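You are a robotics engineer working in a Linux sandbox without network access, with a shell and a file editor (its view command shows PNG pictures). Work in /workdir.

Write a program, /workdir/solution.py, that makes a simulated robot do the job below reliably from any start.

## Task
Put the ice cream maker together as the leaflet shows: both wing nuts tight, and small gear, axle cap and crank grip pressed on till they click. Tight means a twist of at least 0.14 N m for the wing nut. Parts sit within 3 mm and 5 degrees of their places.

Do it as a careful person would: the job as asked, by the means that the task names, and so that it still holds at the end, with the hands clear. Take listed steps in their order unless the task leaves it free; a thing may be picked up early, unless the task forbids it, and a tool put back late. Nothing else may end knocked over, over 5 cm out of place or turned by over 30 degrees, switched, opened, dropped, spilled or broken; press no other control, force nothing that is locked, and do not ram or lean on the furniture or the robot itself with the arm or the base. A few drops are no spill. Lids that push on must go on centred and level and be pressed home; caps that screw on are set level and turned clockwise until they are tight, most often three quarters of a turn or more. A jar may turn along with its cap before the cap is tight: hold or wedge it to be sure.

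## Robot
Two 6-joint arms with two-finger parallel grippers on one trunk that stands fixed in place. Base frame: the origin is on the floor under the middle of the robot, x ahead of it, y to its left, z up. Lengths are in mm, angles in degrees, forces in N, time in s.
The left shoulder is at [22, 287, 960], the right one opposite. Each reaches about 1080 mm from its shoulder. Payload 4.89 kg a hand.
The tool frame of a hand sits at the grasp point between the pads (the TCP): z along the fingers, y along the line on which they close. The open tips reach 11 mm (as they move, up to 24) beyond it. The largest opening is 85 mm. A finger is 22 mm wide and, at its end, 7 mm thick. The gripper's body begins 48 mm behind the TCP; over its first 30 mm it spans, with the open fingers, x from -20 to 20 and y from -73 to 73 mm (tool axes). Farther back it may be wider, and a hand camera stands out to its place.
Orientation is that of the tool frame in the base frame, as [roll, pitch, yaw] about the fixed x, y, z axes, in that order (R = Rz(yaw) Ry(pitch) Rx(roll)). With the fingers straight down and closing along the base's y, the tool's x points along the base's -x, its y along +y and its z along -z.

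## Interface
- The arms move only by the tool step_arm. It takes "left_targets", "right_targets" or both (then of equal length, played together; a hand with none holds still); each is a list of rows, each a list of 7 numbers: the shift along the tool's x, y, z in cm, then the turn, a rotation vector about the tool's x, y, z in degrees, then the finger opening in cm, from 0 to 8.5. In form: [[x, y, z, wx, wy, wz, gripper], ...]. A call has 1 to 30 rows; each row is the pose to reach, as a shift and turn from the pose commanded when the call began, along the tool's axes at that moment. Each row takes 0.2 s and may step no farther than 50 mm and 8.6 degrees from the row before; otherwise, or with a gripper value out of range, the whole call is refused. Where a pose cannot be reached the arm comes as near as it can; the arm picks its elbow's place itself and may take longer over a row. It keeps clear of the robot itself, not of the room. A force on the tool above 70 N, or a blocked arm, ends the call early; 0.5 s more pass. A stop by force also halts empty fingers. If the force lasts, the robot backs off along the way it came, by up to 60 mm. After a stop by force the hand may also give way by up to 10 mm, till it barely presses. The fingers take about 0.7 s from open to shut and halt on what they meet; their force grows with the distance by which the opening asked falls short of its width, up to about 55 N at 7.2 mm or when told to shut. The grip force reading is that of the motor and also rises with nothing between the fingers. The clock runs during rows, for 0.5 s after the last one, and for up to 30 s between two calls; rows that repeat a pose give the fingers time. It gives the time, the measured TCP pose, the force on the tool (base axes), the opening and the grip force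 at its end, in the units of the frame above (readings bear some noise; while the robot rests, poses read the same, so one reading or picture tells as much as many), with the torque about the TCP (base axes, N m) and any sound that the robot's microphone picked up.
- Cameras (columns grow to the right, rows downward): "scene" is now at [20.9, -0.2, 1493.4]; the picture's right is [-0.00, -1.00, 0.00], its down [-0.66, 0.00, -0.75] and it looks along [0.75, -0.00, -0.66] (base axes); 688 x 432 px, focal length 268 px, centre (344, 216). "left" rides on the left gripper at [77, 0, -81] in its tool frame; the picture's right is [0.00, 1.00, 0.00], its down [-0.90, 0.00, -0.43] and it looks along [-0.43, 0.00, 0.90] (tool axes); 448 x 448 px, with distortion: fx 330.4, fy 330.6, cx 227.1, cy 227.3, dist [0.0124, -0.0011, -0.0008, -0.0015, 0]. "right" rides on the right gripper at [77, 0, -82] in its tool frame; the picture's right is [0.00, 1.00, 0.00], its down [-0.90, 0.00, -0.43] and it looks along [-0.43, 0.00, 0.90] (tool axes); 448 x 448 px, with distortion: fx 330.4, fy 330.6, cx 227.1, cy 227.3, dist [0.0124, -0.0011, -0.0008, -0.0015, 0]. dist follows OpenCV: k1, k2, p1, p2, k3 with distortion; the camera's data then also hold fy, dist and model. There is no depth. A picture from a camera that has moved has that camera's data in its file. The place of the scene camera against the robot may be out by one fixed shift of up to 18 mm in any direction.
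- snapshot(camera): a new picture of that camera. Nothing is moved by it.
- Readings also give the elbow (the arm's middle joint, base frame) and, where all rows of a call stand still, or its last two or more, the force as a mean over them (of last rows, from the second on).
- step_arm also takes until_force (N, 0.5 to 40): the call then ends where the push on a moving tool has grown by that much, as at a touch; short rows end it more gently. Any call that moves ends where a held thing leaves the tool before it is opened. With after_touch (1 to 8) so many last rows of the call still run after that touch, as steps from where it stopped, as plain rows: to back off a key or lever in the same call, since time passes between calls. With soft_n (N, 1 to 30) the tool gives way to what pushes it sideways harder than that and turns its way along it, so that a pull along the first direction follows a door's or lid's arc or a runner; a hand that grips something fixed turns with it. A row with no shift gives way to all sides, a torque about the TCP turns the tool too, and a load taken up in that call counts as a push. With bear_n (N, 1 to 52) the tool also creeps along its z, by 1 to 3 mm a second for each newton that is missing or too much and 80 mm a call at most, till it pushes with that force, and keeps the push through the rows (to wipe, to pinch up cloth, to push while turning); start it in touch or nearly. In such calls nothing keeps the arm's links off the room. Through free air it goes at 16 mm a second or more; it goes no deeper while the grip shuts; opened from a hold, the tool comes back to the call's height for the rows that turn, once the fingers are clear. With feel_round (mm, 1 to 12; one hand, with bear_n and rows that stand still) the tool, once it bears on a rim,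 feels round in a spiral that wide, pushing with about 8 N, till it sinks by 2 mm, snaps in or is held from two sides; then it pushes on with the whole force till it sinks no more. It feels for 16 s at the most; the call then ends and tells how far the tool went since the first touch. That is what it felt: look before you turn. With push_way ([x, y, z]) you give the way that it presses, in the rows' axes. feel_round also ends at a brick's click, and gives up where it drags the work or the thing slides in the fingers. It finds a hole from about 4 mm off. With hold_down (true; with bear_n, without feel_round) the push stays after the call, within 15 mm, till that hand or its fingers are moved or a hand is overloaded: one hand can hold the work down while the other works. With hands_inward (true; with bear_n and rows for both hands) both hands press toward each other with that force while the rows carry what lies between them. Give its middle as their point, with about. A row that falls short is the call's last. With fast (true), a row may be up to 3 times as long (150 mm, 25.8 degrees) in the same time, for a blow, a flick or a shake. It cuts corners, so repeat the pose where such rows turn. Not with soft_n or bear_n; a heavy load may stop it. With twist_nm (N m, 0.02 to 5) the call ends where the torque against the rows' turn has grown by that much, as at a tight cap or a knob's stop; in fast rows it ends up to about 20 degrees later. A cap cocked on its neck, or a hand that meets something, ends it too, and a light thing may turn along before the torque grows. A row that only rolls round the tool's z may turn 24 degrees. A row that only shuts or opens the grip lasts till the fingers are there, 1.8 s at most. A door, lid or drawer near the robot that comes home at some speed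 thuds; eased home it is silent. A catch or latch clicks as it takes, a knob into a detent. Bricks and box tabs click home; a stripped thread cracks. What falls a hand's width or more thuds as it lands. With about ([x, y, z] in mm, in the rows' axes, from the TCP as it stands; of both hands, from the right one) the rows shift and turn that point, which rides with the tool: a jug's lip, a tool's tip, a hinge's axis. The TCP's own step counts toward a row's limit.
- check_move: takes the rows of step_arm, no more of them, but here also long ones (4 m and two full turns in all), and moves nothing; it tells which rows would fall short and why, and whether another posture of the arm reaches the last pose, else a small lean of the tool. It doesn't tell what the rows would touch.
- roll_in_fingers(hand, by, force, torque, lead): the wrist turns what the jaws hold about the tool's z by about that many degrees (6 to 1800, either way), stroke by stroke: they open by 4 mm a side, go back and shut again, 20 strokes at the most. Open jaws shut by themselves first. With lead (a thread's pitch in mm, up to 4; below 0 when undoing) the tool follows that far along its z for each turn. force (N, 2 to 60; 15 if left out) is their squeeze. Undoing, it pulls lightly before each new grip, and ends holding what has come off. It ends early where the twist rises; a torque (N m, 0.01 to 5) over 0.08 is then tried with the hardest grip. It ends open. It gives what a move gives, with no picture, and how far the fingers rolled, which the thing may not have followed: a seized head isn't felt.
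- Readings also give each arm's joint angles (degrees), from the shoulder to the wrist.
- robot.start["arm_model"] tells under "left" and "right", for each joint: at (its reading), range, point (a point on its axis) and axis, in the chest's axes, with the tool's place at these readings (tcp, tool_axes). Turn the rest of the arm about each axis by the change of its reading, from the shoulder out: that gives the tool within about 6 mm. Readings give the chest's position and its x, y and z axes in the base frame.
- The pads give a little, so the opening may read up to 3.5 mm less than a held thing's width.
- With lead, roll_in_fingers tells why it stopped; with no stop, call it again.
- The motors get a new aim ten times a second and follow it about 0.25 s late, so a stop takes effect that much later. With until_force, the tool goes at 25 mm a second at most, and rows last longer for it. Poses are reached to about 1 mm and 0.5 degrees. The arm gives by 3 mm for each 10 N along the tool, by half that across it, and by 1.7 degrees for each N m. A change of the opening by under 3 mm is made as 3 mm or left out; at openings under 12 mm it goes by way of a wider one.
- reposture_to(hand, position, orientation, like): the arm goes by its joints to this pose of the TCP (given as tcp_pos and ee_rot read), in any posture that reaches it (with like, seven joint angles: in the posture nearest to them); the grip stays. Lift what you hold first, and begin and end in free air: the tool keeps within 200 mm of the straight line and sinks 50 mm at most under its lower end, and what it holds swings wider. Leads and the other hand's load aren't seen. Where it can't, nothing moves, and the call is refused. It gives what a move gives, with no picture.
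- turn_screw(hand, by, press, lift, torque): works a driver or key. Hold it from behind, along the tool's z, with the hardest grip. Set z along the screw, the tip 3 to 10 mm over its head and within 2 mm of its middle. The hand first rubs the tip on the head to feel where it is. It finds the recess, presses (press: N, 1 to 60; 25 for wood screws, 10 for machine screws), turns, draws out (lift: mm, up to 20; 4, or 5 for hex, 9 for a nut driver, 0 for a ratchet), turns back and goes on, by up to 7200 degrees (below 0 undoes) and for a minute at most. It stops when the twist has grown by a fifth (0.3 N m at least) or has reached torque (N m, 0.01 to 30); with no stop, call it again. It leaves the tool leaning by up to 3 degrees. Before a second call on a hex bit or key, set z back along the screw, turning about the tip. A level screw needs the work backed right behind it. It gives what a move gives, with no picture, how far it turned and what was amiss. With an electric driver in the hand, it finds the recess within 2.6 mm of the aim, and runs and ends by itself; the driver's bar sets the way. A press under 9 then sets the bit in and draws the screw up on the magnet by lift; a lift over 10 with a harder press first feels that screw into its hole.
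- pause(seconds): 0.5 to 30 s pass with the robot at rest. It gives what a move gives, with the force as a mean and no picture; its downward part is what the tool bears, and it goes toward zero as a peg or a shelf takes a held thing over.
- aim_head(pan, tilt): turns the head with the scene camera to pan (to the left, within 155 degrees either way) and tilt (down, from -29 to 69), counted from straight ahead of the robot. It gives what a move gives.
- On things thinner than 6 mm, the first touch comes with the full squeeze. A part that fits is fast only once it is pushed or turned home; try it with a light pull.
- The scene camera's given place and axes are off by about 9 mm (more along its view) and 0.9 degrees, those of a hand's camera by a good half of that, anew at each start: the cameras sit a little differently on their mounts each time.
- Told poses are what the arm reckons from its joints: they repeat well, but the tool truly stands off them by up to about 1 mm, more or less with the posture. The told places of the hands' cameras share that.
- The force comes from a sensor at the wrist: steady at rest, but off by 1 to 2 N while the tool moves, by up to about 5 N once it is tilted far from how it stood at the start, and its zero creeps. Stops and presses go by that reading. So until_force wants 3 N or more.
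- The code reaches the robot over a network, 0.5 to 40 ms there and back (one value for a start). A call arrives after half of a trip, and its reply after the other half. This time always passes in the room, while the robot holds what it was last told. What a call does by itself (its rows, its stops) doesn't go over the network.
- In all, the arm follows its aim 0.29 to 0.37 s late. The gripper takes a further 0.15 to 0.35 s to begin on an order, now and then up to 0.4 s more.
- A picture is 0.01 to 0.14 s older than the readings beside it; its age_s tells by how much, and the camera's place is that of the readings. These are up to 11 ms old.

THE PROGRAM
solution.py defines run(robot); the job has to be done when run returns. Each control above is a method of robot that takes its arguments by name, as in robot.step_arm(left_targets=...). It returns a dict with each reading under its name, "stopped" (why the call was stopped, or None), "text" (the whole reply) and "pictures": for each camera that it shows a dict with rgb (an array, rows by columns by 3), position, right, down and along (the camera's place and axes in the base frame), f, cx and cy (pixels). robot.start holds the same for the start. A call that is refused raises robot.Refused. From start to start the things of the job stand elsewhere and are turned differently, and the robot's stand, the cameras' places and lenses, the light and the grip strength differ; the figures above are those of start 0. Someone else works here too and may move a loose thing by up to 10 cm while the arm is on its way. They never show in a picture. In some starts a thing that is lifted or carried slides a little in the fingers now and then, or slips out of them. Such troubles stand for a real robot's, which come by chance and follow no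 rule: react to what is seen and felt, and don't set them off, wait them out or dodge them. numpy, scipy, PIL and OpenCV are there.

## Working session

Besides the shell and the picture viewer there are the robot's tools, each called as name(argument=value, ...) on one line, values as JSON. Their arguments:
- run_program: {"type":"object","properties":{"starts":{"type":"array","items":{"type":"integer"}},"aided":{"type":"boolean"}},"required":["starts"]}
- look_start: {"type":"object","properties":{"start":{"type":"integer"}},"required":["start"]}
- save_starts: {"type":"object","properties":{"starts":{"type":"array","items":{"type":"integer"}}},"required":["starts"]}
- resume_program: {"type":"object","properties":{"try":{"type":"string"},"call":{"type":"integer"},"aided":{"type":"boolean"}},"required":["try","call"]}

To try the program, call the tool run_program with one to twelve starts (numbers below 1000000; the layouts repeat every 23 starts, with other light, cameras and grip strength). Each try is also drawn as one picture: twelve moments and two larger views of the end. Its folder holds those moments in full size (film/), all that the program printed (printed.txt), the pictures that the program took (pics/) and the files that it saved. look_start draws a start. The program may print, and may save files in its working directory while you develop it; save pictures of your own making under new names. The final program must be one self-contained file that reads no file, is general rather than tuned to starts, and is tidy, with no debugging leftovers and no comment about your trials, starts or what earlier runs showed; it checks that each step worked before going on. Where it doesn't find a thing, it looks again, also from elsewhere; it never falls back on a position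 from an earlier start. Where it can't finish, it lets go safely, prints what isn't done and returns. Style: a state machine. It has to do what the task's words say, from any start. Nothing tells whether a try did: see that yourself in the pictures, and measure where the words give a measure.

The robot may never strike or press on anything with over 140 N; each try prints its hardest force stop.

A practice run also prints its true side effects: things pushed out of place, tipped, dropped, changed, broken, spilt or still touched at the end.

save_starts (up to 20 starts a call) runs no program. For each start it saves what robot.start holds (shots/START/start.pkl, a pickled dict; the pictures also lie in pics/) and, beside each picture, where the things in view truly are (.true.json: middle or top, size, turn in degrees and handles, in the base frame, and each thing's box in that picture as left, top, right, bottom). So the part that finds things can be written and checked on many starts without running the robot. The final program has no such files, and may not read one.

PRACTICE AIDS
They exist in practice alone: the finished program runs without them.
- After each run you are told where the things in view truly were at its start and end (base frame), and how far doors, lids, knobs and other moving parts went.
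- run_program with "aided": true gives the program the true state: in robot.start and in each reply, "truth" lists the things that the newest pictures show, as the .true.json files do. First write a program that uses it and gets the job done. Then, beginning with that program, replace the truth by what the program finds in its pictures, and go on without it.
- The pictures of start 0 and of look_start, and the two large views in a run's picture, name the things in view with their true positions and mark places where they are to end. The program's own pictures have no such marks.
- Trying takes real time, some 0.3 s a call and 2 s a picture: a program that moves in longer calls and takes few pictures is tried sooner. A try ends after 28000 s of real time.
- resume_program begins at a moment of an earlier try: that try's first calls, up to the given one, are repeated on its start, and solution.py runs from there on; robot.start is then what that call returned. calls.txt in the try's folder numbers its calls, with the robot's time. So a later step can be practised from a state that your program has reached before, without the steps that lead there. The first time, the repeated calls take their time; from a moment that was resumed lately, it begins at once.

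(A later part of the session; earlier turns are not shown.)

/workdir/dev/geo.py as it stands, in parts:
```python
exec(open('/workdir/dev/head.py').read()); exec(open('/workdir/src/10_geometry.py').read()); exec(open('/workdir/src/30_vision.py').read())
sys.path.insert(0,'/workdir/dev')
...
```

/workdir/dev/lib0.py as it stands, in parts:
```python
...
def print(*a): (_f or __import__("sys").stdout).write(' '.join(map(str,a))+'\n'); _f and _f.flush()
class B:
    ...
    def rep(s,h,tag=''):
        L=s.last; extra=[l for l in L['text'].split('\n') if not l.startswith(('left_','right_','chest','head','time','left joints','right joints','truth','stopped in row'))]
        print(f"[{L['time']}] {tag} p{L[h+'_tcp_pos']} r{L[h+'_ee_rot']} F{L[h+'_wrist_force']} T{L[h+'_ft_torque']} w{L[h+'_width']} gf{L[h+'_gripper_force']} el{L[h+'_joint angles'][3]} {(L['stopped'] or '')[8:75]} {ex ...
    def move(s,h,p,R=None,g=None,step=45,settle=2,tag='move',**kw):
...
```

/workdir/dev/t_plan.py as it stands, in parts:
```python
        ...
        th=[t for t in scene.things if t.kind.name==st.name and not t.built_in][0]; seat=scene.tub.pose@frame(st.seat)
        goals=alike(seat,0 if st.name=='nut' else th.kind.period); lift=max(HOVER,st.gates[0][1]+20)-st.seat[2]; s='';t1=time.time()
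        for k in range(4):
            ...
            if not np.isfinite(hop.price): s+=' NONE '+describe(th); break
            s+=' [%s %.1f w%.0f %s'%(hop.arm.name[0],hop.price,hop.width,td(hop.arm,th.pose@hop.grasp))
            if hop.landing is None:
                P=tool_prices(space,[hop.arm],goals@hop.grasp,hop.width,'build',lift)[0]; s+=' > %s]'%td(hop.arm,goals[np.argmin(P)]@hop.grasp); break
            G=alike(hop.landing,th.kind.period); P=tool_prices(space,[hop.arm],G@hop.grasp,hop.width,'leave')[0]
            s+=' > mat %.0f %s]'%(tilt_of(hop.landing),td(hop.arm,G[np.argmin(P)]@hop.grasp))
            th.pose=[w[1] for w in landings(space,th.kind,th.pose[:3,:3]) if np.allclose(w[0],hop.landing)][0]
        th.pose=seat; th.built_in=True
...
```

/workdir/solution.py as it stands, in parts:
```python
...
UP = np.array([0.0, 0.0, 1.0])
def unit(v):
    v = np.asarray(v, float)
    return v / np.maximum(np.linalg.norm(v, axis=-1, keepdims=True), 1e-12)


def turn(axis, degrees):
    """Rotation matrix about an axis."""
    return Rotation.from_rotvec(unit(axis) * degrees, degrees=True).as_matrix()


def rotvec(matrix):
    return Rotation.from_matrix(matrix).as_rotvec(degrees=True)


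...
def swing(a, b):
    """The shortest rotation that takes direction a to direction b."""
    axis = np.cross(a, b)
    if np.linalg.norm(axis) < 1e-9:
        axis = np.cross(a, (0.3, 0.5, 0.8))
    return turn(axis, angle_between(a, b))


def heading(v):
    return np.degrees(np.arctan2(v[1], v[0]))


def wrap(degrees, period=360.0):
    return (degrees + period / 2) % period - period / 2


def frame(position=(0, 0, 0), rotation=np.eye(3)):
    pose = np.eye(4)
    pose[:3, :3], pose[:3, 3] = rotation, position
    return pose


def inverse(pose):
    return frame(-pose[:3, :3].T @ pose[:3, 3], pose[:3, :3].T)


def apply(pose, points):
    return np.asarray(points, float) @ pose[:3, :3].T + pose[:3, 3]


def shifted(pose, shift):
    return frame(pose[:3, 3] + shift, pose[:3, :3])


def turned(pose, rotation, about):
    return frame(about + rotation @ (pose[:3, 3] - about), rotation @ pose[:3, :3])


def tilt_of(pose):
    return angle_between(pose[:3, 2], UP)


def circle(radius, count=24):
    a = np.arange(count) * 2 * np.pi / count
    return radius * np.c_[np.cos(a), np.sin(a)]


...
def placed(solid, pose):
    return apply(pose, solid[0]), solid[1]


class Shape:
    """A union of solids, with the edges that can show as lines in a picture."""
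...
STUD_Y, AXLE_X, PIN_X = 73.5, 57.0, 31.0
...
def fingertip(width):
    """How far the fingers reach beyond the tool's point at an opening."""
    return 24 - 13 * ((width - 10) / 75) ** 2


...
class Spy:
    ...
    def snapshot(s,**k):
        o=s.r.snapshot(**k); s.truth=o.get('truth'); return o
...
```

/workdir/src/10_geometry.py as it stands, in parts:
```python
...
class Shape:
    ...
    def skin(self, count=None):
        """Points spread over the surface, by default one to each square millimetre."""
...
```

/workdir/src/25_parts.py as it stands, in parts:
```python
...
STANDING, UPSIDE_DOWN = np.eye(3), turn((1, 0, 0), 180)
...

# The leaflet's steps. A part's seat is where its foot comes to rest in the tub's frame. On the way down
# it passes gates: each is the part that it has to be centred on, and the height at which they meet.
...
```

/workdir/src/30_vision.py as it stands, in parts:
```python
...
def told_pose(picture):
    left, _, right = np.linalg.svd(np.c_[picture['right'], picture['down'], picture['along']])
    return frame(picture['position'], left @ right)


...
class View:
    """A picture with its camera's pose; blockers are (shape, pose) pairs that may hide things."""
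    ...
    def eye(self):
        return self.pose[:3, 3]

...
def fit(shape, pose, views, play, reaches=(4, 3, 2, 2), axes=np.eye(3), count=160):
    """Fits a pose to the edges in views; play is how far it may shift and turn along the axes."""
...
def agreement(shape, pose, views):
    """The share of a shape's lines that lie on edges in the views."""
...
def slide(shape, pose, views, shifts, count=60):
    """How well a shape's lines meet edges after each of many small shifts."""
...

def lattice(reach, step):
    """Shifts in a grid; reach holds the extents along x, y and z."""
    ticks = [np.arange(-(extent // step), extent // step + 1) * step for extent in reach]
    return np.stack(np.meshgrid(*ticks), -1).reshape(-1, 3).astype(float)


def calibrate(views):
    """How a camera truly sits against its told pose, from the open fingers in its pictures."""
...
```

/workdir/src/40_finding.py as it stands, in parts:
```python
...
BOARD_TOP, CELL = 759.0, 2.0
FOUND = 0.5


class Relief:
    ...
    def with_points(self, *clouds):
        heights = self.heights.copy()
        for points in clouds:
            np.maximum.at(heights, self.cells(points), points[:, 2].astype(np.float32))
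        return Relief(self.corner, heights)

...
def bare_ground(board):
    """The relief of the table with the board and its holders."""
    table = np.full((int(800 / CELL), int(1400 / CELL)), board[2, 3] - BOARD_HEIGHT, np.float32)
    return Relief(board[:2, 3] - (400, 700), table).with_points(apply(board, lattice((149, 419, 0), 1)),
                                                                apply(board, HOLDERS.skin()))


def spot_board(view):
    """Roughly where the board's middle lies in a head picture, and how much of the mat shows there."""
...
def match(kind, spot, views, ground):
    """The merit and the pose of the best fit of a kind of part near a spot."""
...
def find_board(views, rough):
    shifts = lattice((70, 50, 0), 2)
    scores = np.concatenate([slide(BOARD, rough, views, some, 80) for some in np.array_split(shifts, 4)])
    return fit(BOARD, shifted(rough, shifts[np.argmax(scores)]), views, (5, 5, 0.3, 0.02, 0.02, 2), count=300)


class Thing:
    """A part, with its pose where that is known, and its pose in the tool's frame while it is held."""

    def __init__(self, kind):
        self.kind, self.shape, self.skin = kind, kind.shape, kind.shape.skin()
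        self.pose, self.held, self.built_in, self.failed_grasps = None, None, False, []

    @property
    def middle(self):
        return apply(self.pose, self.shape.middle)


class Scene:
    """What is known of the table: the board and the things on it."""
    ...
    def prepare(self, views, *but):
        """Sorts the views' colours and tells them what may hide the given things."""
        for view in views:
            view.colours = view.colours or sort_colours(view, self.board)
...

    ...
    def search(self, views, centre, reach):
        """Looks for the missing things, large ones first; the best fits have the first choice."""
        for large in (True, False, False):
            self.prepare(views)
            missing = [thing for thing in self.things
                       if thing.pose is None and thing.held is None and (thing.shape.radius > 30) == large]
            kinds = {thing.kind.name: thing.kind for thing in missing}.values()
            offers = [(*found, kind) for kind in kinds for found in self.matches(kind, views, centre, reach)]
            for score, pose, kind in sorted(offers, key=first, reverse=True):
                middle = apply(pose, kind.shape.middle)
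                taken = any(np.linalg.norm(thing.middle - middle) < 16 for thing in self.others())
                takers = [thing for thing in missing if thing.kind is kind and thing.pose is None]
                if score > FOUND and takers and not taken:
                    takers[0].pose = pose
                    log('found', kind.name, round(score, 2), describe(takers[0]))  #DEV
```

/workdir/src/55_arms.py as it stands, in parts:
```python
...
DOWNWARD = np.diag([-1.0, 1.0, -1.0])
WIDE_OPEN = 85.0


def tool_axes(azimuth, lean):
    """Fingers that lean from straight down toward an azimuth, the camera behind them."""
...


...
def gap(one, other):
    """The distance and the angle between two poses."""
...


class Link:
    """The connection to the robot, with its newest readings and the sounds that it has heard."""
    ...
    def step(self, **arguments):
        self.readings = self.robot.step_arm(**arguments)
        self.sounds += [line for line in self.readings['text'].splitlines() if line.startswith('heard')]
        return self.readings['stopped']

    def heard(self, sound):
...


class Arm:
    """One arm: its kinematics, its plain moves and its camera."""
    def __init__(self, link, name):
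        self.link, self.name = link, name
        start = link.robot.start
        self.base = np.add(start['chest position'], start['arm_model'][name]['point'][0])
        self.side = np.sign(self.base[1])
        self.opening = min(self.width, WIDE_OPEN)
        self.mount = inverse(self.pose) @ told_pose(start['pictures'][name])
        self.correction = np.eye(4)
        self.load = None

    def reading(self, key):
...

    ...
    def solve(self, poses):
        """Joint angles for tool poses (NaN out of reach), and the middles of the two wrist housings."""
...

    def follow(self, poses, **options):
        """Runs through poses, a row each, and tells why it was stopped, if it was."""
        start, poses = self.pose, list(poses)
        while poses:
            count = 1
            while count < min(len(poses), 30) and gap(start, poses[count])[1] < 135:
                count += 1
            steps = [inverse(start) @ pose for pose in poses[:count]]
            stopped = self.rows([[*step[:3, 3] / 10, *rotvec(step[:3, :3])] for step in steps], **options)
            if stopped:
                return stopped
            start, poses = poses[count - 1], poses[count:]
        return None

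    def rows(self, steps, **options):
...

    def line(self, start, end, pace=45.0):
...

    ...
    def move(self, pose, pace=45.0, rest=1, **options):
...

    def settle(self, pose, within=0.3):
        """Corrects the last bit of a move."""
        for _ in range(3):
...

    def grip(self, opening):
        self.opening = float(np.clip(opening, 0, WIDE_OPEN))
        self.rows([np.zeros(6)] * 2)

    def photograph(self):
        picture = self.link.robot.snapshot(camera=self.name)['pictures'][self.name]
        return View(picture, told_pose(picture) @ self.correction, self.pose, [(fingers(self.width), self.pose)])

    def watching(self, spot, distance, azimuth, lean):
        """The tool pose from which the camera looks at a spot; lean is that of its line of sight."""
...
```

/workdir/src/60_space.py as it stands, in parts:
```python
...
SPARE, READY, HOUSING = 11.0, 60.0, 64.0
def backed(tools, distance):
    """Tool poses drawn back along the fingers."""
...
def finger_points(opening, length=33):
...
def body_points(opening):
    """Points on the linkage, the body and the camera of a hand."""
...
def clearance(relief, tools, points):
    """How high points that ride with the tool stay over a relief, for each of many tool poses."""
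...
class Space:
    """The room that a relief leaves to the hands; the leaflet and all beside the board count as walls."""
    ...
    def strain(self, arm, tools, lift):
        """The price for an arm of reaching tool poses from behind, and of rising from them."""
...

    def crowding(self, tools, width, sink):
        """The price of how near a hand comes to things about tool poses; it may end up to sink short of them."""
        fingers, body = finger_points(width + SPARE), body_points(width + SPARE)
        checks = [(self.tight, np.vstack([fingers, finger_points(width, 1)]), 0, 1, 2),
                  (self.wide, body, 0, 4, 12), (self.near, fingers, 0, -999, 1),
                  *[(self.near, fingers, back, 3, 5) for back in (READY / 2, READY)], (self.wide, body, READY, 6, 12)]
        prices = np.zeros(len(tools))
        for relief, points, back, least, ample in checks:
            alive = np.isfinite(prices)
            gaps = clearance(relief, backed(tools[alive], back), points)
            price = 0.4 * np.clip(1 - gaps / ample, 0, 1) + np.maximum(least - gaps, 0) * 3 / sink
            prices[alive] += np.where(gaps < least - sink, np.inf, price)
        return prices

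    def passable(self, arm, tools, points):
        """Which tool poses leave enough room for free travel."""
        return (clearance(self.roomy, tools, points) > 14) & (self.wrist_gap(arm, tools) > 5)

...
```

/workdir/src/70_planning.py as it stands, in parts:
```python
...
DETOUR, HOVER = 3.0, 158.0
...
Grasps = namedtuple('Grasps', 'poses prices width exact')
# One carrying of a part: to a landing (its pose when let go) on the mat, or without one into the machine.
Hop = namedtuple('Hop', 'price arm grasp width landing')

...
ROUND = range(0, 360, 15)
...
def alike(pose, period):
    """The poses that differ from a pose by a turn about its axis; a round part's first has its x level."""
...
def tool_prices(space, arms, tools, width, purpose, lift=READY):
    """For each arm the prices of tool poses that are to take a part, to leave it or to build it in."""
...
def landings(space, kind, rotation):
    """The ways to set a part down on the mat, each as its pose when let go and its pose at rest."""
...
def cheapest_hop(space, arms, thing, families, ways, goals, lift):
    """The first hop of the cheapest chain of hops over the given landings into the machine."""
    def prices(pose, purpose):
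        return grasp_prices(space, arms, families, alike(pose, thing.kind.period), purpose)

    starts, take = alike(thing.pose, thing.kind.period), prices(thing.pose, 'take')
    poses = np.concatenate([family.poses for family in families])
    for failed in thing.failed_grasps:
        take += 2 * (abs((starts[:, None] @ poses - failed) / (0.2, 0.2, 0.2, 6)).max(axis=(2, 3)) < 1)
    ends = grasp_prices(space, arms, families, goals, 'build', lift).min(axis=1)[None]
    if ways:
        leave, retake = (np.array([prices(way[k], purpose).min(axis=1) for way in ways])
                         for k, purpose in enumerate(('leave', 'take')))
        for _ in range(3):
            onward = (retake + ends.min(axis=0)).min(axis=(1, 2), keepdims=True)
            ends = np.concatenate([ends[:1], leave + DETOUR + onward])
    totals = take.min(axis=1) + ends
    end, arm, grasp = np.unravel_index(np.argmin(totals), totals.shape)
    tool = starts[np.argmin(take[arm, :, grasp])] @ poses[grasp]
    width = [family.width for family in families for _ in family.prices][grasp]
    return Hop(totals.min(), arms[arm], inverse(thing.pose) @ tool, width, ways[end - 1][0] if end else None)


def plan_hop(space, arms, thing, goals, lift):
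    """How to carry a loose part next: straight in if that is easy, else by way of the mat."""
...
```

```bash
cd /workdir && python3 - <<'E'
s=open('src/60_space.py').read()
a=s.index("    def crowding("); b=s.index("    def passable(")
s=s[:a]+'''    def crowding(self, tools, width, sink):
        """The price of how near a hand comes to things about tool poses; fingers may touch down sink too early."""
        fingers, body = finger_points(width + SPARE), body_points(width + SPARE)
        gaps = clearance(self.tight, tools, np.vstack([fingers, finger_points(width, 1)]))
        prices = np.where(gaps > 1 - sink, 0.4 * np.clip(1 - gaps / 2, 0, 1) + 3 * np.maximum(1 - gaps, 0) / sink, np.inf)
        checks = [(self.wide, body, 0, 3, 12), (self.near, fingers, 0, -999, 1), (self.near, fingers, READY / 2, 1, 5),
                  (self.near, fingers, READY, 1, 5), (self.wide, body, READY, 4, 12)]
        for relief, points, back, least, ample in checks:
            alive = np.isfinite(prices)
            gaps = clearance(relief, backed(tools[alive], back), points)
            prices[alive] += np.where(gaps > least, 0.4 * np.clip(1 - gaps / ample, 0, 1), np.inf)
        return prices

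'''+s[b:]
open('src/60_space.py','w').write(s)

s=open('src/70_planning.py').read()
s=s.replace("""# One carrying of a part: to a landing (its pose when let go) on the mat, or without one into the machine.
Hop = namedtuple('Hop', 'price arm grasp width landing')""","""# One carrying of a part from a start: to a landing on the mat, or without one into the machine.
Hop = namedtuple('Hop', 'price arm start grasp width landing')""")
s=s.replace("""    tool = starts[np.argmin(take[arm, :, grasp])] @ poses[grasp]
""","""    start = starts[np.argmin(take[arm, :, grasp])]
""").replace("arms[arm], inverse(thing.pose) @ tool, width, ways[end - 1][0] if end else None)","arms[arm], start, poses[grasp], width, ways[end - 1] if end else None)")
open('src/70_planning.py','w').write(s)

s=open('dev/t_plan.py').read()
s=s.replace("th.pose@hop.grasp","hop.start@hop.grasp").replace("alike(hop.landing,","alike(hop.landing[0],").replace("tilt_of(hop.landing)","tilt_of(hop.landing[0])")
a=s.index("            th.pose=[w[1]"); b=s.index("\n",a)
s=s[:a]+"            th.pose=hop.landing[1]"+s[b:]
s=s.replace("st.gates[0][1]+20)-st.seat[2]","st.gates[0][1]+20)-st.seat[2]")
open('dev/t_plan.py','w').write(s)

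s=open('src/25_parts.py').read()
s=s[:s.index("# The leaflet's steps")]+'''# The leaflet's steps. A part's seat is where its foot ends up in the tub's frame; before it is fastened
# it stands proud of that. On the way down it passes gates: each is the part that it has to be centred
# on, and the height at which they meet. A press fit takes a force of up to press.
Step = namedtuple('Step', 'title name seat gates proud press', defaults=(0, 0))
STEPS = [
    Step('cream can', 'can', (0, 0, 12), [('tub', 20)]),
    Step('dasher', 'dasher', (0, 0, 15), [('can', 90), ('can', 20)]),
    Step('can cover', 'cover', (0, 0, 84), [('dasher', 136), ('can', 90)]),
    Step('gear bridge', 'bridge', (0, 0, 108), [('tub', 130)]),
    Step('left wing nut', 'nut', (0, STUD_Y, 117), [('bridge', 130)], 6),
    Step('right wing nut', 'nut', (0, -STUD_Y, 117), [('bridge', 130)], 6),
    Step('flanged bush', 'bush', (0, 0, 109.5), [('dasher', 136), ('bridge', 116.7)]),
    Step('wheel spacer', 'spacer', (AXLE_X, 0, 117), [('bridge', 147)]),
    Step('small gear', 'gear', (0, 0, 126), [('bridge', 136)], 1, 62),
    Step('crank wheel', 'wheel', (AXLE_X, 0, 126), [('bridge', 147), ('gear', 136)]),
    Step('axle cap', 'cap', (AXLE_X, 0, 137), [('bridge', 147)], 1, 54),
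    Step('crank grip', 'grip', (AXLE_X + PIN_X, 0, 136), [('wheel', 156)], 3, 27),
]
'''
open('src/25_parts.py','w').write(s)

s=open('src/30_vision.py').read()
s=s.replace('''def lattice(reach, step):''','''def track(shape, pose, views, play, shifts, turned_poses=(), axes=np.eye(3)):
    """Refits a pose, and gives its agreement; one that is shifted or turned far must be clearly better."""
    slid = [(slide(shape, start, views, shifts), start) for start in (pose, *turned_poses)]
    slid = sorted(slid, key=lambda pair: -pair[0].max())[:3]
    near = fit(shape, pose, views, play, axes=axes, count=240)
    far = [fit(shape, shifted(start, shifts[np.argmax(scores)]), views, np.multiply(play, 4), axes=axes, count=240)
           for scores, start in slid]
    return max([(agreement(shape, near, views), near), *[(agreement(shape, one, views) - 0.06, one) for one in far]],
               key=first)


def spun(pose, axis, angles, about):
    return [turned(pose, turn(axis, angle), about) for angle in angles]


def lattice(reach, step):''')
open('src/30_vision.py','w').write(s)

s=open('src/40_finding.py').read()
s=s.replace('''        self.pose, self.held, self.built_in, self.failed_grasps = None, None, False, []
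''','''        self.pose, self.held, self.last_seen, self.failed_grasps = None, None, None, []
        self.step, self.fast = None, False
''').replace('''    """A part, with its pose where that is known, and its pose in the tool's frame while it is held."""''','''    """A part: its pose if known, its pose in the tool's frame while held, its step once built in."""''')
s+='''
    def built(self, name):
        """The tub, or the part of a name that is in the machine; None if it is not."""
        return next((t for t in self.things if t.kind.name == name and (t.step or t is self.tub)), None)

    def refit_machine(self, views, reach=12):
        """Brings the machine's pose up to date, and tells how well it agrees with the views."""
        tub, rigid = self.tub.pose, [self.tub, *filter(None, [self.built('bridge')])]
        shape = Shape(*[placed((t.shape.vertices, t.shape.faces), inverse(tub) @ t.pose) for t in rigid])
        self.prepare(views, *rigid)
        score, pose = track(shape, tub, views, (2, 2, 0.2, 0.02, 0.02, 2), lattice((reach, reach, 0), reach // 40 + 1),
                            spun(tub, UP, (-15, -10, -5, 5, 10, 15), tub[:3, 3]))
        pose = frame((*pose[:2, 3], np.clip(pose[2, 3], BOARD_TOP - 1.5, BOARD_TOP + 1.5)), turn(UP, heading(pose[:3, 0])))
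        log('machine', round(score, 2), show(pose)); note('machine', views, [(shape, pose)])  #DEV
        if score > SEEN:
            for thing in self.things:
                if thing.step or thing is self.tub:
                    thing.pose = pose @ inverse(tub) @ thing.pose
        return score

    def refit_part(self, thing, views):
        """Corrects the pose of a part of the machine that has some play."""
        self.prepare(views, thing)
        lean, spin = {'dasher': (1, 4), 'gear': (0.05, 5), 'wheel': (0.3, 2)}.get(thing.kind.name, (0.05, 0.5))
        pose = fit(thing.shape, thing.pose, views, (0.5, 0.5, 0.1, lean, lean, spin), count=300)
        log('  base', thing.kind.name, round(agreement(thing.shape, pose, views), 2), show(inverse(self.tub.pose) @ pose)); note('base', views, [(thing.shape, pose)])  #DEV
        if agreement(thing.shape, pose, views) > SEEN:
            thing.pose = pose
'''
s=s.replace("FOUND = 0.5\n","FOUND, SEEN = 0.5, 0.3\n")
s=s.replace('''                    takers[0].pose = pose
''','''                    takers[0].pose = pose
''')
open('src/40_finding.py','w').write(s)

s=open('src/55_arms.py').read()
s=s.replace("        self.load = None\n","")
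s=s.replace("WIDE_OPEN = 85.0\n","WIDE_OPEN = 85.0\nGIVE = np.array([0.15, 0.15, 0.3])  # mm for each N, along the tool's axes\n")
s=s.replace('''    def follow(self''','''    def in_reach(self, pose):
        """A pose, drawn toward the shoulder as far as it takes to reach it."""
        inward = unit((self.base - pose[:3, 3]) * (1, 1, 0))
        poses = np.array([shifted(pose, inward * distance) for distance in range(0, 200, 3)])
        return poses[np.argmax(self.solve(poses)[0][:, 2] > 11)]

    def follow(self''')
s=s.replace('''    def grip(self, opening):''','''    def bear(self, force):
        """Moves by as much as the arm gives when the force on the tool changes by so much."""
        return self.rows([[*(force @ self.pose[:3, :3]) * -GIVE / 10, 0, 0, 0]] * 2)

    def roll(self, angle, pace, **options):
        """Sets the opening, then turns about the fingers' axis."""
        angles = np.linspace(0, angle, int(abs(angle) / pace) + 2)
        return self.rows([[0, 0, 0, 0, 0, roll] for roll in angles], **options)

    def grip(self, opening):''')
s=s.replace("""        self.sounds += [line for""","""        self.sounds += [line for""")
s=s.replace("        return self.readings['stopped']\n","        trace(arguments, self.readings)  #DEV\n        return self.readings['stopped']\n")
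s=s.replace("""        return View(picture, told_pose(picture) @ self.correction, self.pose, [(fingers(self.width), self.pose)])
""","""        picture['n'] = (CALLS[0], self.name, self.width)  #DEV
        return View(picture, told_pose(picture) @ self.correction, self.pose, [(fingers(self.width), self.pose)])
""")
open('src/55_arms.py','w').write(s)
E
cat > src/05_dev.py <<'E'
LOG, NOTES, CALLS, TRUTH = [], [], [0, 0.0], {}  #DEV
def log(*a): LOG.append(' '.join(str(x.round(2) if isinstance(x, np.ndarray) else round(float(x), 2) if isinstance(x, float) else x) for x in a))  #DEV
def show(p): return '%s tilt %.1f yaw %.1f' % (p[:3, 3].round(1), tilt_of(p), heading(p[:3, 0]))  #DEV
def describe(t): return '%s tilt %.1f yaw %.1f roll %.0f' % (t.middle.round(1), tilt_of(t.pose), heading(t.pose[:3, 0]), np.degrees(np.arcsin(t.pose[2, 0])))  #DEV
def note(tag, views, items): NOTES.append((len(LOG), tag, [(v.picture.get('n'), v.pose, v.tool, [(s.vertices.astype('f4'), s.faces.astype('i2'), p) for s, p in v.hand]) for v in views], [(s.vertices.astype('f4'), s.faces.astype('i2'), p) for s, p in items])); LOG[-1] += ' #%d' % (len(NOTES) - 1)  #DEV
def trace(a, r): h = 'left' if 'left_targets' in a else 'right'; LOG.append('    . %d [%s] %s n%d %s p%s F%s T%s w%s %s %s' % (CALLS[0], r['time'], h[0], len(a[h + '_targets']), {k: v for k, v in a.items() if 'targets' not in k} or '', r[h + '_tcp_pos'], r[h + '_wrist_force'], r[h + '_ft_torque'], r[h + '_width'], (r['stopped'] or '')[8:110], [l for l in r['text'].splitlines() if l.startswith('heard')] or ''))  #DEV
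np.set_printoptions(suppress=True, linewidth=200)  #DEV
E
cat > src/80_handling.py <<'E'
# ---------------------------------------------------------------- moving among the things

# Views of half the board: the spot against the board's middle, the distance, the azimuth and the lean.
SURVEY = [(35, 10, 340, -15, 44), (75, 90, 370, -55, 28), (-85, 110, 350, -10, 15), (85, 260, 380, 5, 36),
          (-85, 290, 360, 45, 18), (55, 400, 360, -40, 25), (-55, 410, 350, -5, 12)]
LIFTS = (0, 20, 40, 65, 90, 120, 150, 190, 240)


class Trouble(Exception):
    """Something did not go as planned."""


class Crew:
    """Both arms at the table: they travel clear of things and of each other, and find places to look from."""

    def __init__(self, robot):
        self.link = Link(robot)
        self.arms = [Arm(self.link, name) for name in ('left', 'right')]
        self.scene = None

    def space(self, *but):
        """The room for the hands; while something is missing, it may stand anywhere."""
        relief = self.scene.relief(*but)
        missing = [thing for thing in self.scene.things if thing.pose is None and thing.held is None]
        if missing:
            height = max(np.ptp(thing.shape.vertices[:, 2]) for thing in missing) + 5
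            relief = relief.with_points(apply(self.scene.board, lattice((200, 470, 0), CELL) + UP * height))
        return Space(relief, self.scene.board)

    def route(self, arm, goal, opening):
        """The lowest clear way to a goal: straight up, over by the joints, straight down."""
        space, start = self.space(), arm.pose
        loads = [apply(thing.held, thing.shape.skin(200)) for thing in self.scene.things if thing.held is not None]
        points = np.vstack([part(width) for part in (finger_points, body_points) for width in (arm.width, opening)] + loads)
        ends = []
        for pose in (start, goal):
            raised = np.array([arm.in_reach(shifted(pose, UP * lift)) for lift in LIFTS])
            ends.append([(LIFTS[k], raised[1:k + 1], raised[k]) for k in np.flatnonzero(space.passable(arm, raised, points))])
        for (_, up, high), (_, down, over) in sorted(itertools.product(*ends), key=lambda pair: pair[0][0] + pair[1][0]):
            arc = arm.arc(high, over)
            if arc and space.passable(arm, np.array(arc), points).all():
                rise, fall = ([pose for a, b in zip(way, way[1:]) for pose in arm.line(a, b)]
                              for way in ([start, *up], [*down[::-1], goal]))
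                return rise, arc, fall
        raise Trouble('there is no clear way')

    def travel(self, arm, goal, opening=None):
        """Takes a hand to a pose, and changes its opening on the way; the other hand makes room."""
        self.park(*[other for other in self.arms if other is not arm])
        self.go(arm, goal, opening)

    def go(self, arm, goal, opening):
        rise, arc, fall = self.route(arm, goal, arm.width if opening is None else opening)
        stopped = arm.follow(rise)
        arm.opening = arm.opening if opening is None else opening
        stopped = stopped or arm.follow(arc + [arc[-1]] * (2 - bool(fall)))
        if fall and not stopped:
            stopped = arm.follow(fall + [goal] * 2)
        if stopped or gap(arm.pose, goal)[0] > 12:
            raise Trouble(f'the way was blocked: {stopped}')

    def park(self, *arms):
        for arm in arms:
            place = frame((560, 420 * arm.side, 1030), DOWNWARD)
            if gap(arm.pose, place)[0] > 40:
                self.go(arm, place, None)

    def survey(self, arm, shift):
        """Pictures of an arm's half of the board."""
        views = []
        for x, y, distance, azimuth, lean in SURVEY:
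            spot = self.scene.board[:3, 3] + (x + shift, arm.side * (y + shift), 0)
            self.travel(arm, arm.in_reach(arm.watching(spot, distance, arm.side * (azimuth + shift), lean)), WIDE_OPEN)
            views.append(arm.photograph())
        return views

    def views_of(self, spot, radius, count, *but, arm=None, best_lean=34):
        """Pictures of a spot from several sides, as near as a thing of that radius allows."""
        arm = arm or min(self.arms, key=lambda arm: np.linalg.norm(arm.base - spot))
        choices = np.array(list(itertools.product((0, 35, 80, 150), range(-120, 121, 20), (10, 22, 34, 46, 58))))
        tools = np.array([arm.watching(spot, 175 + 1.3 * radius + more, heading(spot - arm.base) + azimuth, lean)
                          for more, azimuth, lean in choices])
        eyes = (tools @ arm.mount)[:, :3, 3]
        points = np.vstack([finger_points(WIDE_OPEN), body_points(WIDE_OPEN)])
        shown = self.space(*but).shown(spot + lattice((1, 1, 0), 1) * min(0.6 * radius, 20), eyes)
        prices = arm.strain(tools) + choices[:, 0] / 70 + abs(choices[:, 2] - best_lean) / 30 + 4 * (1 - shown)
        prices[~self.space().passable(arm, tools, points)] = np.inf
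        views = []
        while len(views) < count and np.isfinite(prices.min()):
            best = np.argmin(prices + abs(arm.solve(tools)[0][:, 5] - arm.solve(arm.pose)[0][5]) / 150)
            self.travel(arm, tools[best], WIDE_OPEN)
            views.append(arm.photograph())
            apart = np.degrees(np.arccos(np.clip(unit(eyes - spot) @ unit(eyes[best] - spot), -1, 1)))
            prices += 4 * np.maximum(1 - apart / 42, 0)
        return views
E
cat > src/90_assembly.py <<'E'
# ---------------------------------------------------------------- the state machine

MOST_SETBACKS = 14
TIGHT, FORK_SHUT, FORK_OPEN = 0.22, 17.0, 44.0
PECKS = [(0, 0), *circle(1.2, 2), *circle(1.2, 6)[[1, 4, 2, 5]], *circle(2.4, 12)]
MESH_PECKS = [0, *[side * 0.9 * k for k in range(1, 8) for side in (1, -1)]]


class Assembly:
    """Each state is a method that returns the next one; trouble leads to recover."""

    def __init__(self, robot):
        self.robot, self.crew = robot, Crew(robot)
        self.link, self.scene = self.crew.link, None
        self.step, self.thing, self.hop, self.arm = None, None, None, None
        self.sureness, self.spin = 0.0, 0.0
        self.setbacks, self.hops, self.surveys = 0, 0, 0

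    def run(self):
        state = self.find_table
        while state:
            log('==', state.__name__, self.step and self.step.title, 'call', CALLS[0], 'time', self.link.readings['time'])  #DEV
            try:
                state = state()
            except (Trouble, self.robot.Refused) as trouble:
                log('!! TROUBLE', repr(trouble))  #DEV
                self.setbacks += 1
                state = self.recover if self.setbacks < MOST_SETBACKS + 4 else self.report

    # ---- finding

    def find_table(self):
        """Finds the board roughly with the head's camera."""
        picture = self.robot.start['pictures']['scene']
        for pan in (0, 25, -25, None):
            middle, share = spot_board(View(picture, told_pose(picture)))
            if share > 0.45:
                self.scene = self.crew.scene = Scene(frame(middle))
                return self.survey
            if pan is not None:
                self.robot.aim_head(pan=pan, tilt=42)
                picture = self.robot.snapshot(camera='scene')['pictures']['scene']
        return self.report

    def survey(self):
        """Looks over the whole board; the first time, this also calibrates the hands' cameras."""
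        views, scene = [], self.scene
        for arm in self.crew.arms:
            self.arm = arm
            some = self.crew.survey(arm, (0, 25, -25)[self.surveys % 3])
            if not self.surveys:
                arm.correction = calibrate(some)[0]
                for view in some:
                    view.pose = told_pose(view.picture) @ arm.correction
            views += some
        if not self.surveys:
            scene.board = find_board(views, scene.board)
            scene.ground = bare_ground(scene.board)
        self.surveys += 1
        scene.search(views, scene.board[:3, 3], (230, 480))
        if scene.tub.pose is None or self.thing and self.thing.pose is None:
            raise Trouble('something is missing')
        scene.tub.pose = frame(scene.tub.pose[:3, 3], turn(UP, wrap(heading(scene.tub.pose[:3, 0]), 180)))
        return self.choose

    def undone(self):
        done = [thing.step for thing in self.scene.things if thing.fast] if self.scene else []
        return [step for step in STEPS if step not in done]

    def choose(self):
        """Takes up the first step of the leaflet that is not done."""
        if self.scene.tub.pose is None:
            return self.survey
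        if not self.undone():
            return self.withdraw
        self.step = self.undone()[0]
        things = [t for t in self.scene.things if t.kind.name == self.step.name and t.step in (None, self.step)]
        self.thing = min(things, key=lambda t: (t.step is None, t.pose is None, t is not self.thing))
        if self.thing.step:
            return self.fastening()
        return self.seek if self.thing.pose is None else self.look

    def seek(self):
        """Looks for a lost part around its last place, and then everywhere."""
        spot, self.thing.last_seen = self.thing.last_seen, None
        if spot is None:
            return self.survey
        spot = np.append(spot[:2], BOARD_TOP)
        self.scene.search(self.crew.views_of(spot, 120, 3, best_lean=22), spot, (150, 150))
        return self.seek if self.thing.pose is None else self.look

    def look(self):
        """Finds the part's pose anew from close by."""
        thing = self.thing
        views = self.crew.views_of(thing.middle, thing.shape.radius, 2 + (len(thing.kind.rests) > 1), thing)
        self.scene.prepare(views, thing)
        score, pose = match(thing.kind, thing.middle, views, self.scene.ground)
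        log('look', score, show(pose)); note('look', views, [(thing.shape, pose)]); truth(thing)  #DEV
        if score < FOUND:
            thing.pose, thing.last_seen = None, thing.middle
            raise Trouble('the part is not where it was')
        thing.pose, self.sureness = pose, agreement(thing.shape, pose, views)
        return self.plan

    # ---- taking and leaving

    def goals(self):
        """The poses in which the part may rest in the machine before it is fastened."""
        seat = self.scene.tub.pose @ frame(self.step.seat + UP * self.step.proud)
        return np.array([seat @ frame(rotation=turn(UP, spin)) for spin in self.spins()])

    def spins(self):
        return range(0, 360, self.step.name != 'nut' and self.thing.kind.period or 15)

    def headroom(self):
        return max(HOVER, self.step.gates[0][1] + 20) - self.step.seat[2] - self.step.proud

    def plan(self):
        self.hop = plan_hop(self.crew.space(self.thing), self.crew.arms, self.thing, self.goals(), self.headroom())
        self.hops += 1
        log('plan', describe(self.thing), self.hop.price, self.hop.arm.name, 'w', self.hop.width, 'lean', tilt_of(self.hop.start @ self.hop.grasp @ frame(rotation=UPSIDE_DOWN)), 'to', self.hop.landing and show(self.hop.landing[0]))  #DEV
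        if not np.isfinite(self.hop.price) or self.hops > 4 * len(STEPS):
            raise Trouble('no grasp suits the part')
        self.arm, self.thing.pose = self.hop.arm, self.hop.start
        return self.pick

    def pick(self):
        arm, thing, hop = self.arm, self.thing, self.hop
        self.crew.travel(arm, backed(thing.pose @ hop.grasp, READY), hop.width + SPARE)
        view = arm.photograph()
        self.scene.prepare([view], thing)
        score, pose = track(thing.shape, thing.pose, [view], (2, 2, 0.15, 0.7, 0.7, 2), lattice((8, 8, 0), 1))
        log('ready', score, 'of', self.sureness, show(inverse(thing.pose) @ pose)); note('ready', [view], [(thing.shape, pose)]); truth(thing)  #DEV
        if score < 0.5 * self.sureness:
            raise Trouble('the part has moved')
        thing.pose, tool = pose, pose @ hop.grasp
        thing.failed_grasps.append(tool)
        arm.settle(backed(tool, READY), 0.8)
        if not arm.move(tool, 5, until_force=5):
            arm.settle(tool, 0.5)
        if gap(arm.pose, tool)[0] > 3:
            raise Trouble('the fingers met something')
        arm.grip(0)
        held = inverse(arm.pose) @ thing.pose
        jaws = held @ hop.grasp
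        held = shifted(turned(held, swing(jaws[:3, 1], (0, 1, 0)), jaws[:3, 3]), (0, -jaws[1, 3], 0))
        thing.pose, thing.held, self.link.sounds = None, held, []
        self.make_sure_of_load()
        if arm.move(shifted(arm.pose, UP * 14), 5, until_force=15):
            raise Trouble('the part is caught')
        self.make_sure_of_load()
        return self.set_down if hop.landing else self.line_up

    def holding(self):
        return 0.4 * self.hop.width < self.arm.width < self.hop.width + 6

    def make_sure_of_load(self):
        if not self.holding():
            raise Trouble('the part is not in the hand')

    def let_go(self):
        """Opens the hand and draws it back; the part stays where it is."""
        arm, thing = self.arm, self.thing
        thing.pose, thing.held = arm.pose @ thing.held, None
        arm.grip(max(self.hop.width, arm.width) + SPARE)
        arm.move(arm.in_reach(backed(arm.pose, READY)), 15)

    def set_down(self):
        """Leaves the part on the mat, where a better grasp can be had."""
        arm, thing, space = self.arm, self.thing, self.crew.space()
        ways = [self.hop.landing] if self.hop.landing else [
            *landings(space, thing.kind, self.hop.start[:3, :3]), [self.hop.start] * 2]
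        tools = np.array([alike(way[0], thing.kind.period) @ inverse(thing.held) for way in ways])
        prices = tool_prices(space, [arm], tools.reshape(-1, 4, 4), self.hop.width, 'leave')[0]
        way, spin = np.unravel_index(np.argmin(prices) if np.isfinite(prices.min()) else -1 % len(prices), tools.shape[:2])
        tool = tools[way, spin]
        self.crew.travel(arm, shifted(tool, UP * 22))
        self.make_sure_of_load()
        arm.move(shifted(tool, UP * -8), 2.5, until_force=3.5)
        log('set down', show(arm.pose @ thing.held))  #DEV
        self.let_go()
        thing.pose = ways[way][1]
        return self.choose if self.setbacks < MOST_SETBACKS else self.withdraw

    # ---- building in

    def sight(self, reach=12):
        """Refits the part in the hand and the machine from a new picture."""
        self.make_sure_of_load()
        thing, tool, view = self.thing, self.arm.pose, self.arm.photograph()
        self.scene.prepare([view])
        pose, pinch = tool @ thing.held, apply(tool, (0, 0, 18))
        score, pose = track(thing.shape, pose, [view], (0.3, 0.3, 0.3, 0.4, 0.6, 0.6), lattice((9, 0, 9), 1) @ tool[:3, :3].T,
                            spun(pose, tool[:3, 1], (-24, -16, -8, 8, 16, 24), pinch), tool[:3, :3])
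        log('held', score, 'moved', (inverse(tool) @ pose)[:3, 3] - thing.held[:3, 3], rotvec((inverse(tool) @ pose)[:3, :3] @ thing.held[:3, :3].T)); note('held', [view], [(thing.shape, pose)]); truth(thing)  #DEV
        if score < 0.7 * SEEN:
            raise Trouble('the part sits badly in the hand')
        thing.held = inverse(tool) @ pose
        view.hand.append((thing.shape, pose))
        if self.scene.refit_machine([view], reach) < SEEN and self.scene.refit_machine([view], 110) < SEEN:
            raise Trouble('the machine is not where it was')
        return view

    def line_up(self):
        """Holds the part over its place, turned as suits the arm best."""
        for _ in range(2):
            tools = self.goals() @ inverse(self.thing.held)
            prices = tool_prices(self.crew.space(), [self.arm], tools, self.hop.width, 'build', self.headroom())[0]
            prices += [gap(tool, self.arm.pose)[1] / 300 for tool in tools]
            if not np.isfinite(prices.min()):
                raise Trouble('this grasp does not suit the machine')
            self.spin, hover = self.spins()[np.argmin(prices)], shifted(tools[np.argmin(prices)], UP * self.headroom())
            if max(gap(self.arm.pose, hover)) < 6 or self.aligned(hover):
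                break
            self.crew.travel(self.arm, hover)
            self.sight()
        return self.insert

    def aligned(self, hover):
        return False

    def aim(self, base, height, peck=0):
        """The tool pose that has the part's foot at a height and centred on a part of the machine."""
        tub, seat, spin = self.scene.tub.pose, np.array(self.step.seat, float), self.spin
        if self.step.name == 'wheel':
            spin -= wrap(heading(self.scene.built('gear').pose[:3, 0]) - heading(tub[:3, 0]), 36) * 10 / 28
        if base.kind.name == 'gear':
            base, spin, peck = self.scene.built('bridge'), spin + MESH_PECKS[peck], 0
        spot = apply(base.pose, (*seat[:2], height) - np.array(base.step.seat if base.step else 0))
        goal = frame((*spot[:2], tub[2, 3] + height), tub[:3, :3] @ turn(UP, spin))
        sight = heading((goal @ inverse(self.thing.held))[:3, :3] @ (-77, 0, 105))
        return shifted(goal, turn(UP, sight) @ (*PECKS[peck], 0)) @ inverse(self.thing.held)

    def foot(self):
        return (self.arm.pose @ self.thing.held)[2, 3] - self.scene.tub.pose[2, 3]

    def pass_gate(self, base, height, bottom):
        """Lowers the part through a gate, trying spots around it where it lands on a rim."""
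        arm = self.arm
        if self.foot() > height + 10:
            arm.move(shifted(self.aim(base, height), UP * (self.foot() - height)), 20, rest=0)
            if arm.move(self.aim(base, height + 7), 5, until_force=5):
                raise Trouble('the part met something on its way down')
        view = self.sight()
        if base is not self.scene.tub:
            self.scene.refit_part(base, [view])
        for peck in range(len(MESH_PECKS if base.kind.name == 'gear' else PECKS)):
            arm.settle(self.aim(base, height + 3, peck))
            arm.move(shifted(self.aim(base, height, peck), UP * (bottom - height)), 2.5, until_force=4)
            self.make_sure_of_load()
            log('peck', peck, 'foot', self.foot(), 'gate', height)  #DEV
            if self.foot() < height - 2.6:
                return
            arm.move(shifted(arm.pose, UP * (height + 3 - self.foot())), rest=0)
        raise Trouble('the part finds no way in')

    def insert(self):
        step, thing = self.step, self.thing
        rest = step.seat[2] + step.proud
        bottoms = [height + 7 for _, height in step.gates[1:]] + [rest - 2]
        for (name, height), bottom in zip(step.gates, bottoms):
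            self.pass_gate(self.scene.built(name), height, bottom)
            for force in (6, 10):
                if self.foot() > bottom + 3.5:
                    self.arm.move(shifted(self.arm.pose, UP * (bottom - self.foot())), 2.5, until_force=force)
        log('seated', self.foot(), 'of', rest)  #DEV
        self.let_go()
        thing.pose = frame((*thing.pose[:2, 3], self.scene.tub.pose[2, 3] + rest), turn(UP, heading(thing.pose[:3, 0])))
        thing.step, thing.failed_grasps = step, []
        return self.fastening()

    def fastening(self):
        return self.press if self.step.press else self.screw if self.step.proud else self.check

    # ---- fastening

    def best_hand(self, tools, prices):
        """Makes the arm with the cheapest of some tool poses the working one, and gives that pose."""
        arm, best = np.unravel_index(np.argmin(prices), prices.shape)
        if not np.isfinite(prices.min()):
            raise Trouble('no hand gets there')
        self.arm = self.crew.arms[arm]
        return tools[best]

    def stud(self):
        return apply(self.scene.built('bridge').pose, (*self.step.seat[:2], 0))

    def screw(self):
        """Turns the nut down with the fingers as a loose fork about its wings, half a turn at a time."""
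        axes = [tool_axes(heading(self.stud() - arm.base), lean) for arm in self.crew.arms for lean in range(9)]
        forks = np.array([frame(-16 * a[:, 2], a) for a in axes])
        tools = forks + frame(self.stud() + UP * 24) - np.eye(4)
        prices = np.array([arm.strain(tools) + 30 * (1 + tools[:, 2, 2]) + (arm is not self.arm) / 3 for arm in self.crew.arms])
        middle = self.best_hand(forks, prices)
        arm, nut = self.arm, self.thing

        def rolled(angle):
            return shifted(middle, self.stud() + UP * 24) @ frame(rotation=turn(UP, angle))

        def angle_now():
            return heading(middle[:3, :3].T @ arm.pose[:3, 0])

        start = (heading(middle[:3, :3].T @ nut.pose[:3, 0]) + 125) % 180 - 125
        self.crew.travel(arm, arm.in_reach(shifted(rolled(start), UP * 35)), FORK_OPEN)
        self.scene.refit_machine([arm.photograph()])
        arm.settle(shifted(rolled(start), UP * 22), 0.8)
        if arm.move(rolled(start), 4, until_force=5):
            raise Trouble('the fingers met something')
        arm.settle(rolled(start), 0.5)
        most, strained = 0.0, 0
        for stroke in range(18):
            slack, arm.opening = arm.reading('ft_torque')[2], FORK_SHUT
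            slow = False
            while angle_now() < 93 and most < TIGHT and strained < 14:
                if slow:
                    arm.roll(3.5, 4)
                else:
                    slow = bool(arm.roll(95 - angle_now(), 23.9 if stroke < 9 and not most else 9.5, twist_nm=0.1))
                    tries = 0
                twist, tries = arm.reading('ft_torque')[2] - slack, tries + 1
                if twist > 0.06:
                    most, strained = max(most, twist), strained + 1
                elif tries > 8:
                    slow = False
                log('stroke', stroke, 'angle', angle_now(), 'twist', twist)  #DEV
            arm.opening = FORK_OPEN
            if most >= TIGHT or strained >= 14:
                break
            back = angle_now() - 190
            while angle_now() > back + 3:
                arm.roll(back - angle_now(), 23.9)
        arm.grip(FORK_OPEN)
        arm.move(arm.in_reach(shifted(arm.pose, UP * 35)), 15)
        nut.fast = most > 0.17
        return self.check

    def press(self):
        """Presses on the part's top with the edge of the fingers, harder and harder, till it clicks."""
        thing, opening = self.thing, 14.0 * (self.step.name == 'gear')
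        if not self.link.heard('snap'):
            def top():
                return apply(thing.pose, (0, 0, thing.shape.vertices[:, 2].max()))

            edges = np.array([frame(-axes @ (9.5 * np.sign(lean), 0, fingertip(opening)), axes)
                              for lean in range(-52, 53, 8) if abs(lean) > 8
                              for axes in [tool_axes(azimuth, lean) for azimuth in ROUND]])
            tools = edges + frame(top() + UP * 2) - np.eye(4)
            prices = tool_prices(self.crew.space(thing), self.crew.arms, tools, opening - SPARE, 'take')
            prices += [[gap(tool, arm.pose)[1] / 200 + (arm is not self.arm) for tool in tools] for arm in self.crew.arms]
            edge, arm = self.best_hand(edges, prices), self.arm
            self.crew.travel(arm, shifted(edge, top() + UP * 30), opening)
            self.scene.refit_machine([arm.photograph()])
            arm.settle(shifted(edge, top() + UP * 8), 0.4)
            slack = arm.reading('wrist_force')
            arm.move(shifted(edge, top() - UP * 4), 1.5, until_force=3)
            for force in np.linspace(0, self.step.press, 10)[1:]:
                sunk = (shifted(edge, top()) - arm.pose)[2, 3]
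                if self.link.heard('snap') or sunk > self.step.proud + 5:
                    break
                arm.bear(UP * force - (arm.reading('wrist_force') - slack))
            arm.move(arm.in_reach(shifted(arm.pose, UP * 40)), 15)
        thing.fast = self.link.heard('snap')
        if self.link.heard('pop') and self.scene.built('cap') not in (None, thing):
            self.scene.built('cap').fast = False
        self.link.sounds = []
        return self.check

    # ---- checking

    def check(self):
        """Looks whether the part sits where it should."""
        thing, step, scene = self.thing, self.step, self.scene
        views = self.crew.views_of(thing.middle, thing.shape.radius, 2, thing, arm=self.arm, best_lean=46)
        if scene.refit_machine(views, 24) < SEEN and scene.refit_machine(views, 110) < SEEN:
            raise Trouble('the machine is not where it was')
        scene.prepare(views, thing)
        seat = scene.tub.pose @ frame(step.seat, turn(UP, heading(thing.pose[:3, 0]) - heading(scene.tub.pose[:3, 0])))
        turns = np.linspace(-0.5, 0.5, 13)[1:] * (thing.kind.period % 360)
        score, pose = track(thing.shape, seat, views, (1, 1, 0.5, 1, 1, 3), lattice((3, 3, 6), 1) + UP * 6,
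                            spun(seat, UP, set(turns), seat[:3, 3]))
        off = pose[:3, 3] - seat[:3, 3]
        log('check', score, 'off', off, 'tilt', tilt_of(pose), 'yaw', heading(pose[:3, 0])); note('check', views, [(thing.shape, pose)]); truth(thing)  #DEV
        thing.pose = pose if score > SEEN else seat
        if score > SEEN and (np.hypot(*off[:2]) > 3 or off[2] > step.proud + 2.5 or tilt_of(pose) > 5) and not thing.fast:
            thing.step, self.sureness = None, score
            self.setbacks += 1
            return self.plan if self.setbacks < MOST_SETBACKS else self.withdraw
        thing.fast = thing.fast or not step.proud
        if not thing.fast:
            raise Trouble('the part is not fast')
        return self.choose

    # ---- trouble and the end

    def recover(self):
        """Gets the hand clear, with its part set down safely, and starts the step again."""
        arm, thing = self.arm, self.thing
        if thing and thing.held is not None:
            if self.holding():
                self.hop = self.hop._replace(landing=None)
                if not arm.move(arm.in_reach(shifted(arm.pose, UP * 35)), 5, until_force=15):
                    return self.set_down
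                self.let_go()
            else:
                thing.held, thing.last_seen = None, arm.pose[:3, 3]
                arm.grip(max(self.hop.width, arm.width) + SPARE)
        if arm and arm.pose[2, 3] < BOARD_TOP + 220:
            arm.move(arm.in_reach(backed(arm.pose, 40)), 10, until_force=15)
        return self.choose if self.setbacks < MOST_SETBACKS else self.withdraw

    def withdraw(self):
        self.crew.park(*self.crew.arms)
        return self.report

    def report(self):
        if self.undone():
            print('Not done:', ', '.join(step.title for step in self.undone()))
        return None


def run(robot):
    Assembly(robot).run()
E
cat > src/99_dev.py <<'E'
def truth(thing): LOG.append('    truth ' + '; '.join('%s %s yaw %s tilt %s z %s' % (t['name'], t['centre'], t['yaw'], t['tilt'], t['foot_top_z']) for t in TRUTH.get('now') or [] if t['name'].endswith((thing.kind.name, 'tub'))))  #DEV
class Counted:  #DEV
    def __init__(s, r): s.r, s.start, s.Refused = r, r.start, r.Refused  #DEV
    def __getattr__(s, k):  #DEV
        def call(**a):  #DEV
            o = getattr(s.r, k)(**a); CALLS[0] += 1  #DEV
            if k == 'snapshot': TRUTH['now'] = o.get('truth')  #DEV
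            return o  #DEV
        return call  #DEV
def run(robot):  #DEV
    import pickle, traceback, time  #DEV
    job = Assembly(Counted(robot)); t0 = time.process_time()  #DEV
    try: job.run()  #DEV
    except Exception: LOG.append(traceback.format_exc()); print(LOG[-1][-600:])  #DEV
    print('setbacks', job.setbacks, 'cpu', round(time.process_time() - t0), [l[11:70] for l in LOG if l.startswith('!!')])  #DEV
    open('log.txt', 'w').write('\n'.join(LOG)); pickle.dump(NOTES, open('notes.pkl', 'wb'))  #DEV
E
cat > dev/build.py <<'E'
"""build.py [final]: joins src/*.py into solution.py; 'final' strips the #DEV lines."""
import sys,glob
final='final' in sys.argv; out=''
for f in sorted(glob.glob('/workdir/src/*.py')):
    t=''.join(l for l in open(f) if not(final and l.rstrip().endswith('#DEV'))).strip('\n')
    if t: out+=('\n\n\n' if out else '')+t
open('/workdir/solution.py','w').write(out+'\n'); compile(out,'solution.py','exec'); print(out.count('\n')+1,'lines')
E
python3 dev/build.py; python3 -m pyflakes solution.py 2>&1 | head
```

```text
1811 lines
python3.13: No module named pyflakes
```

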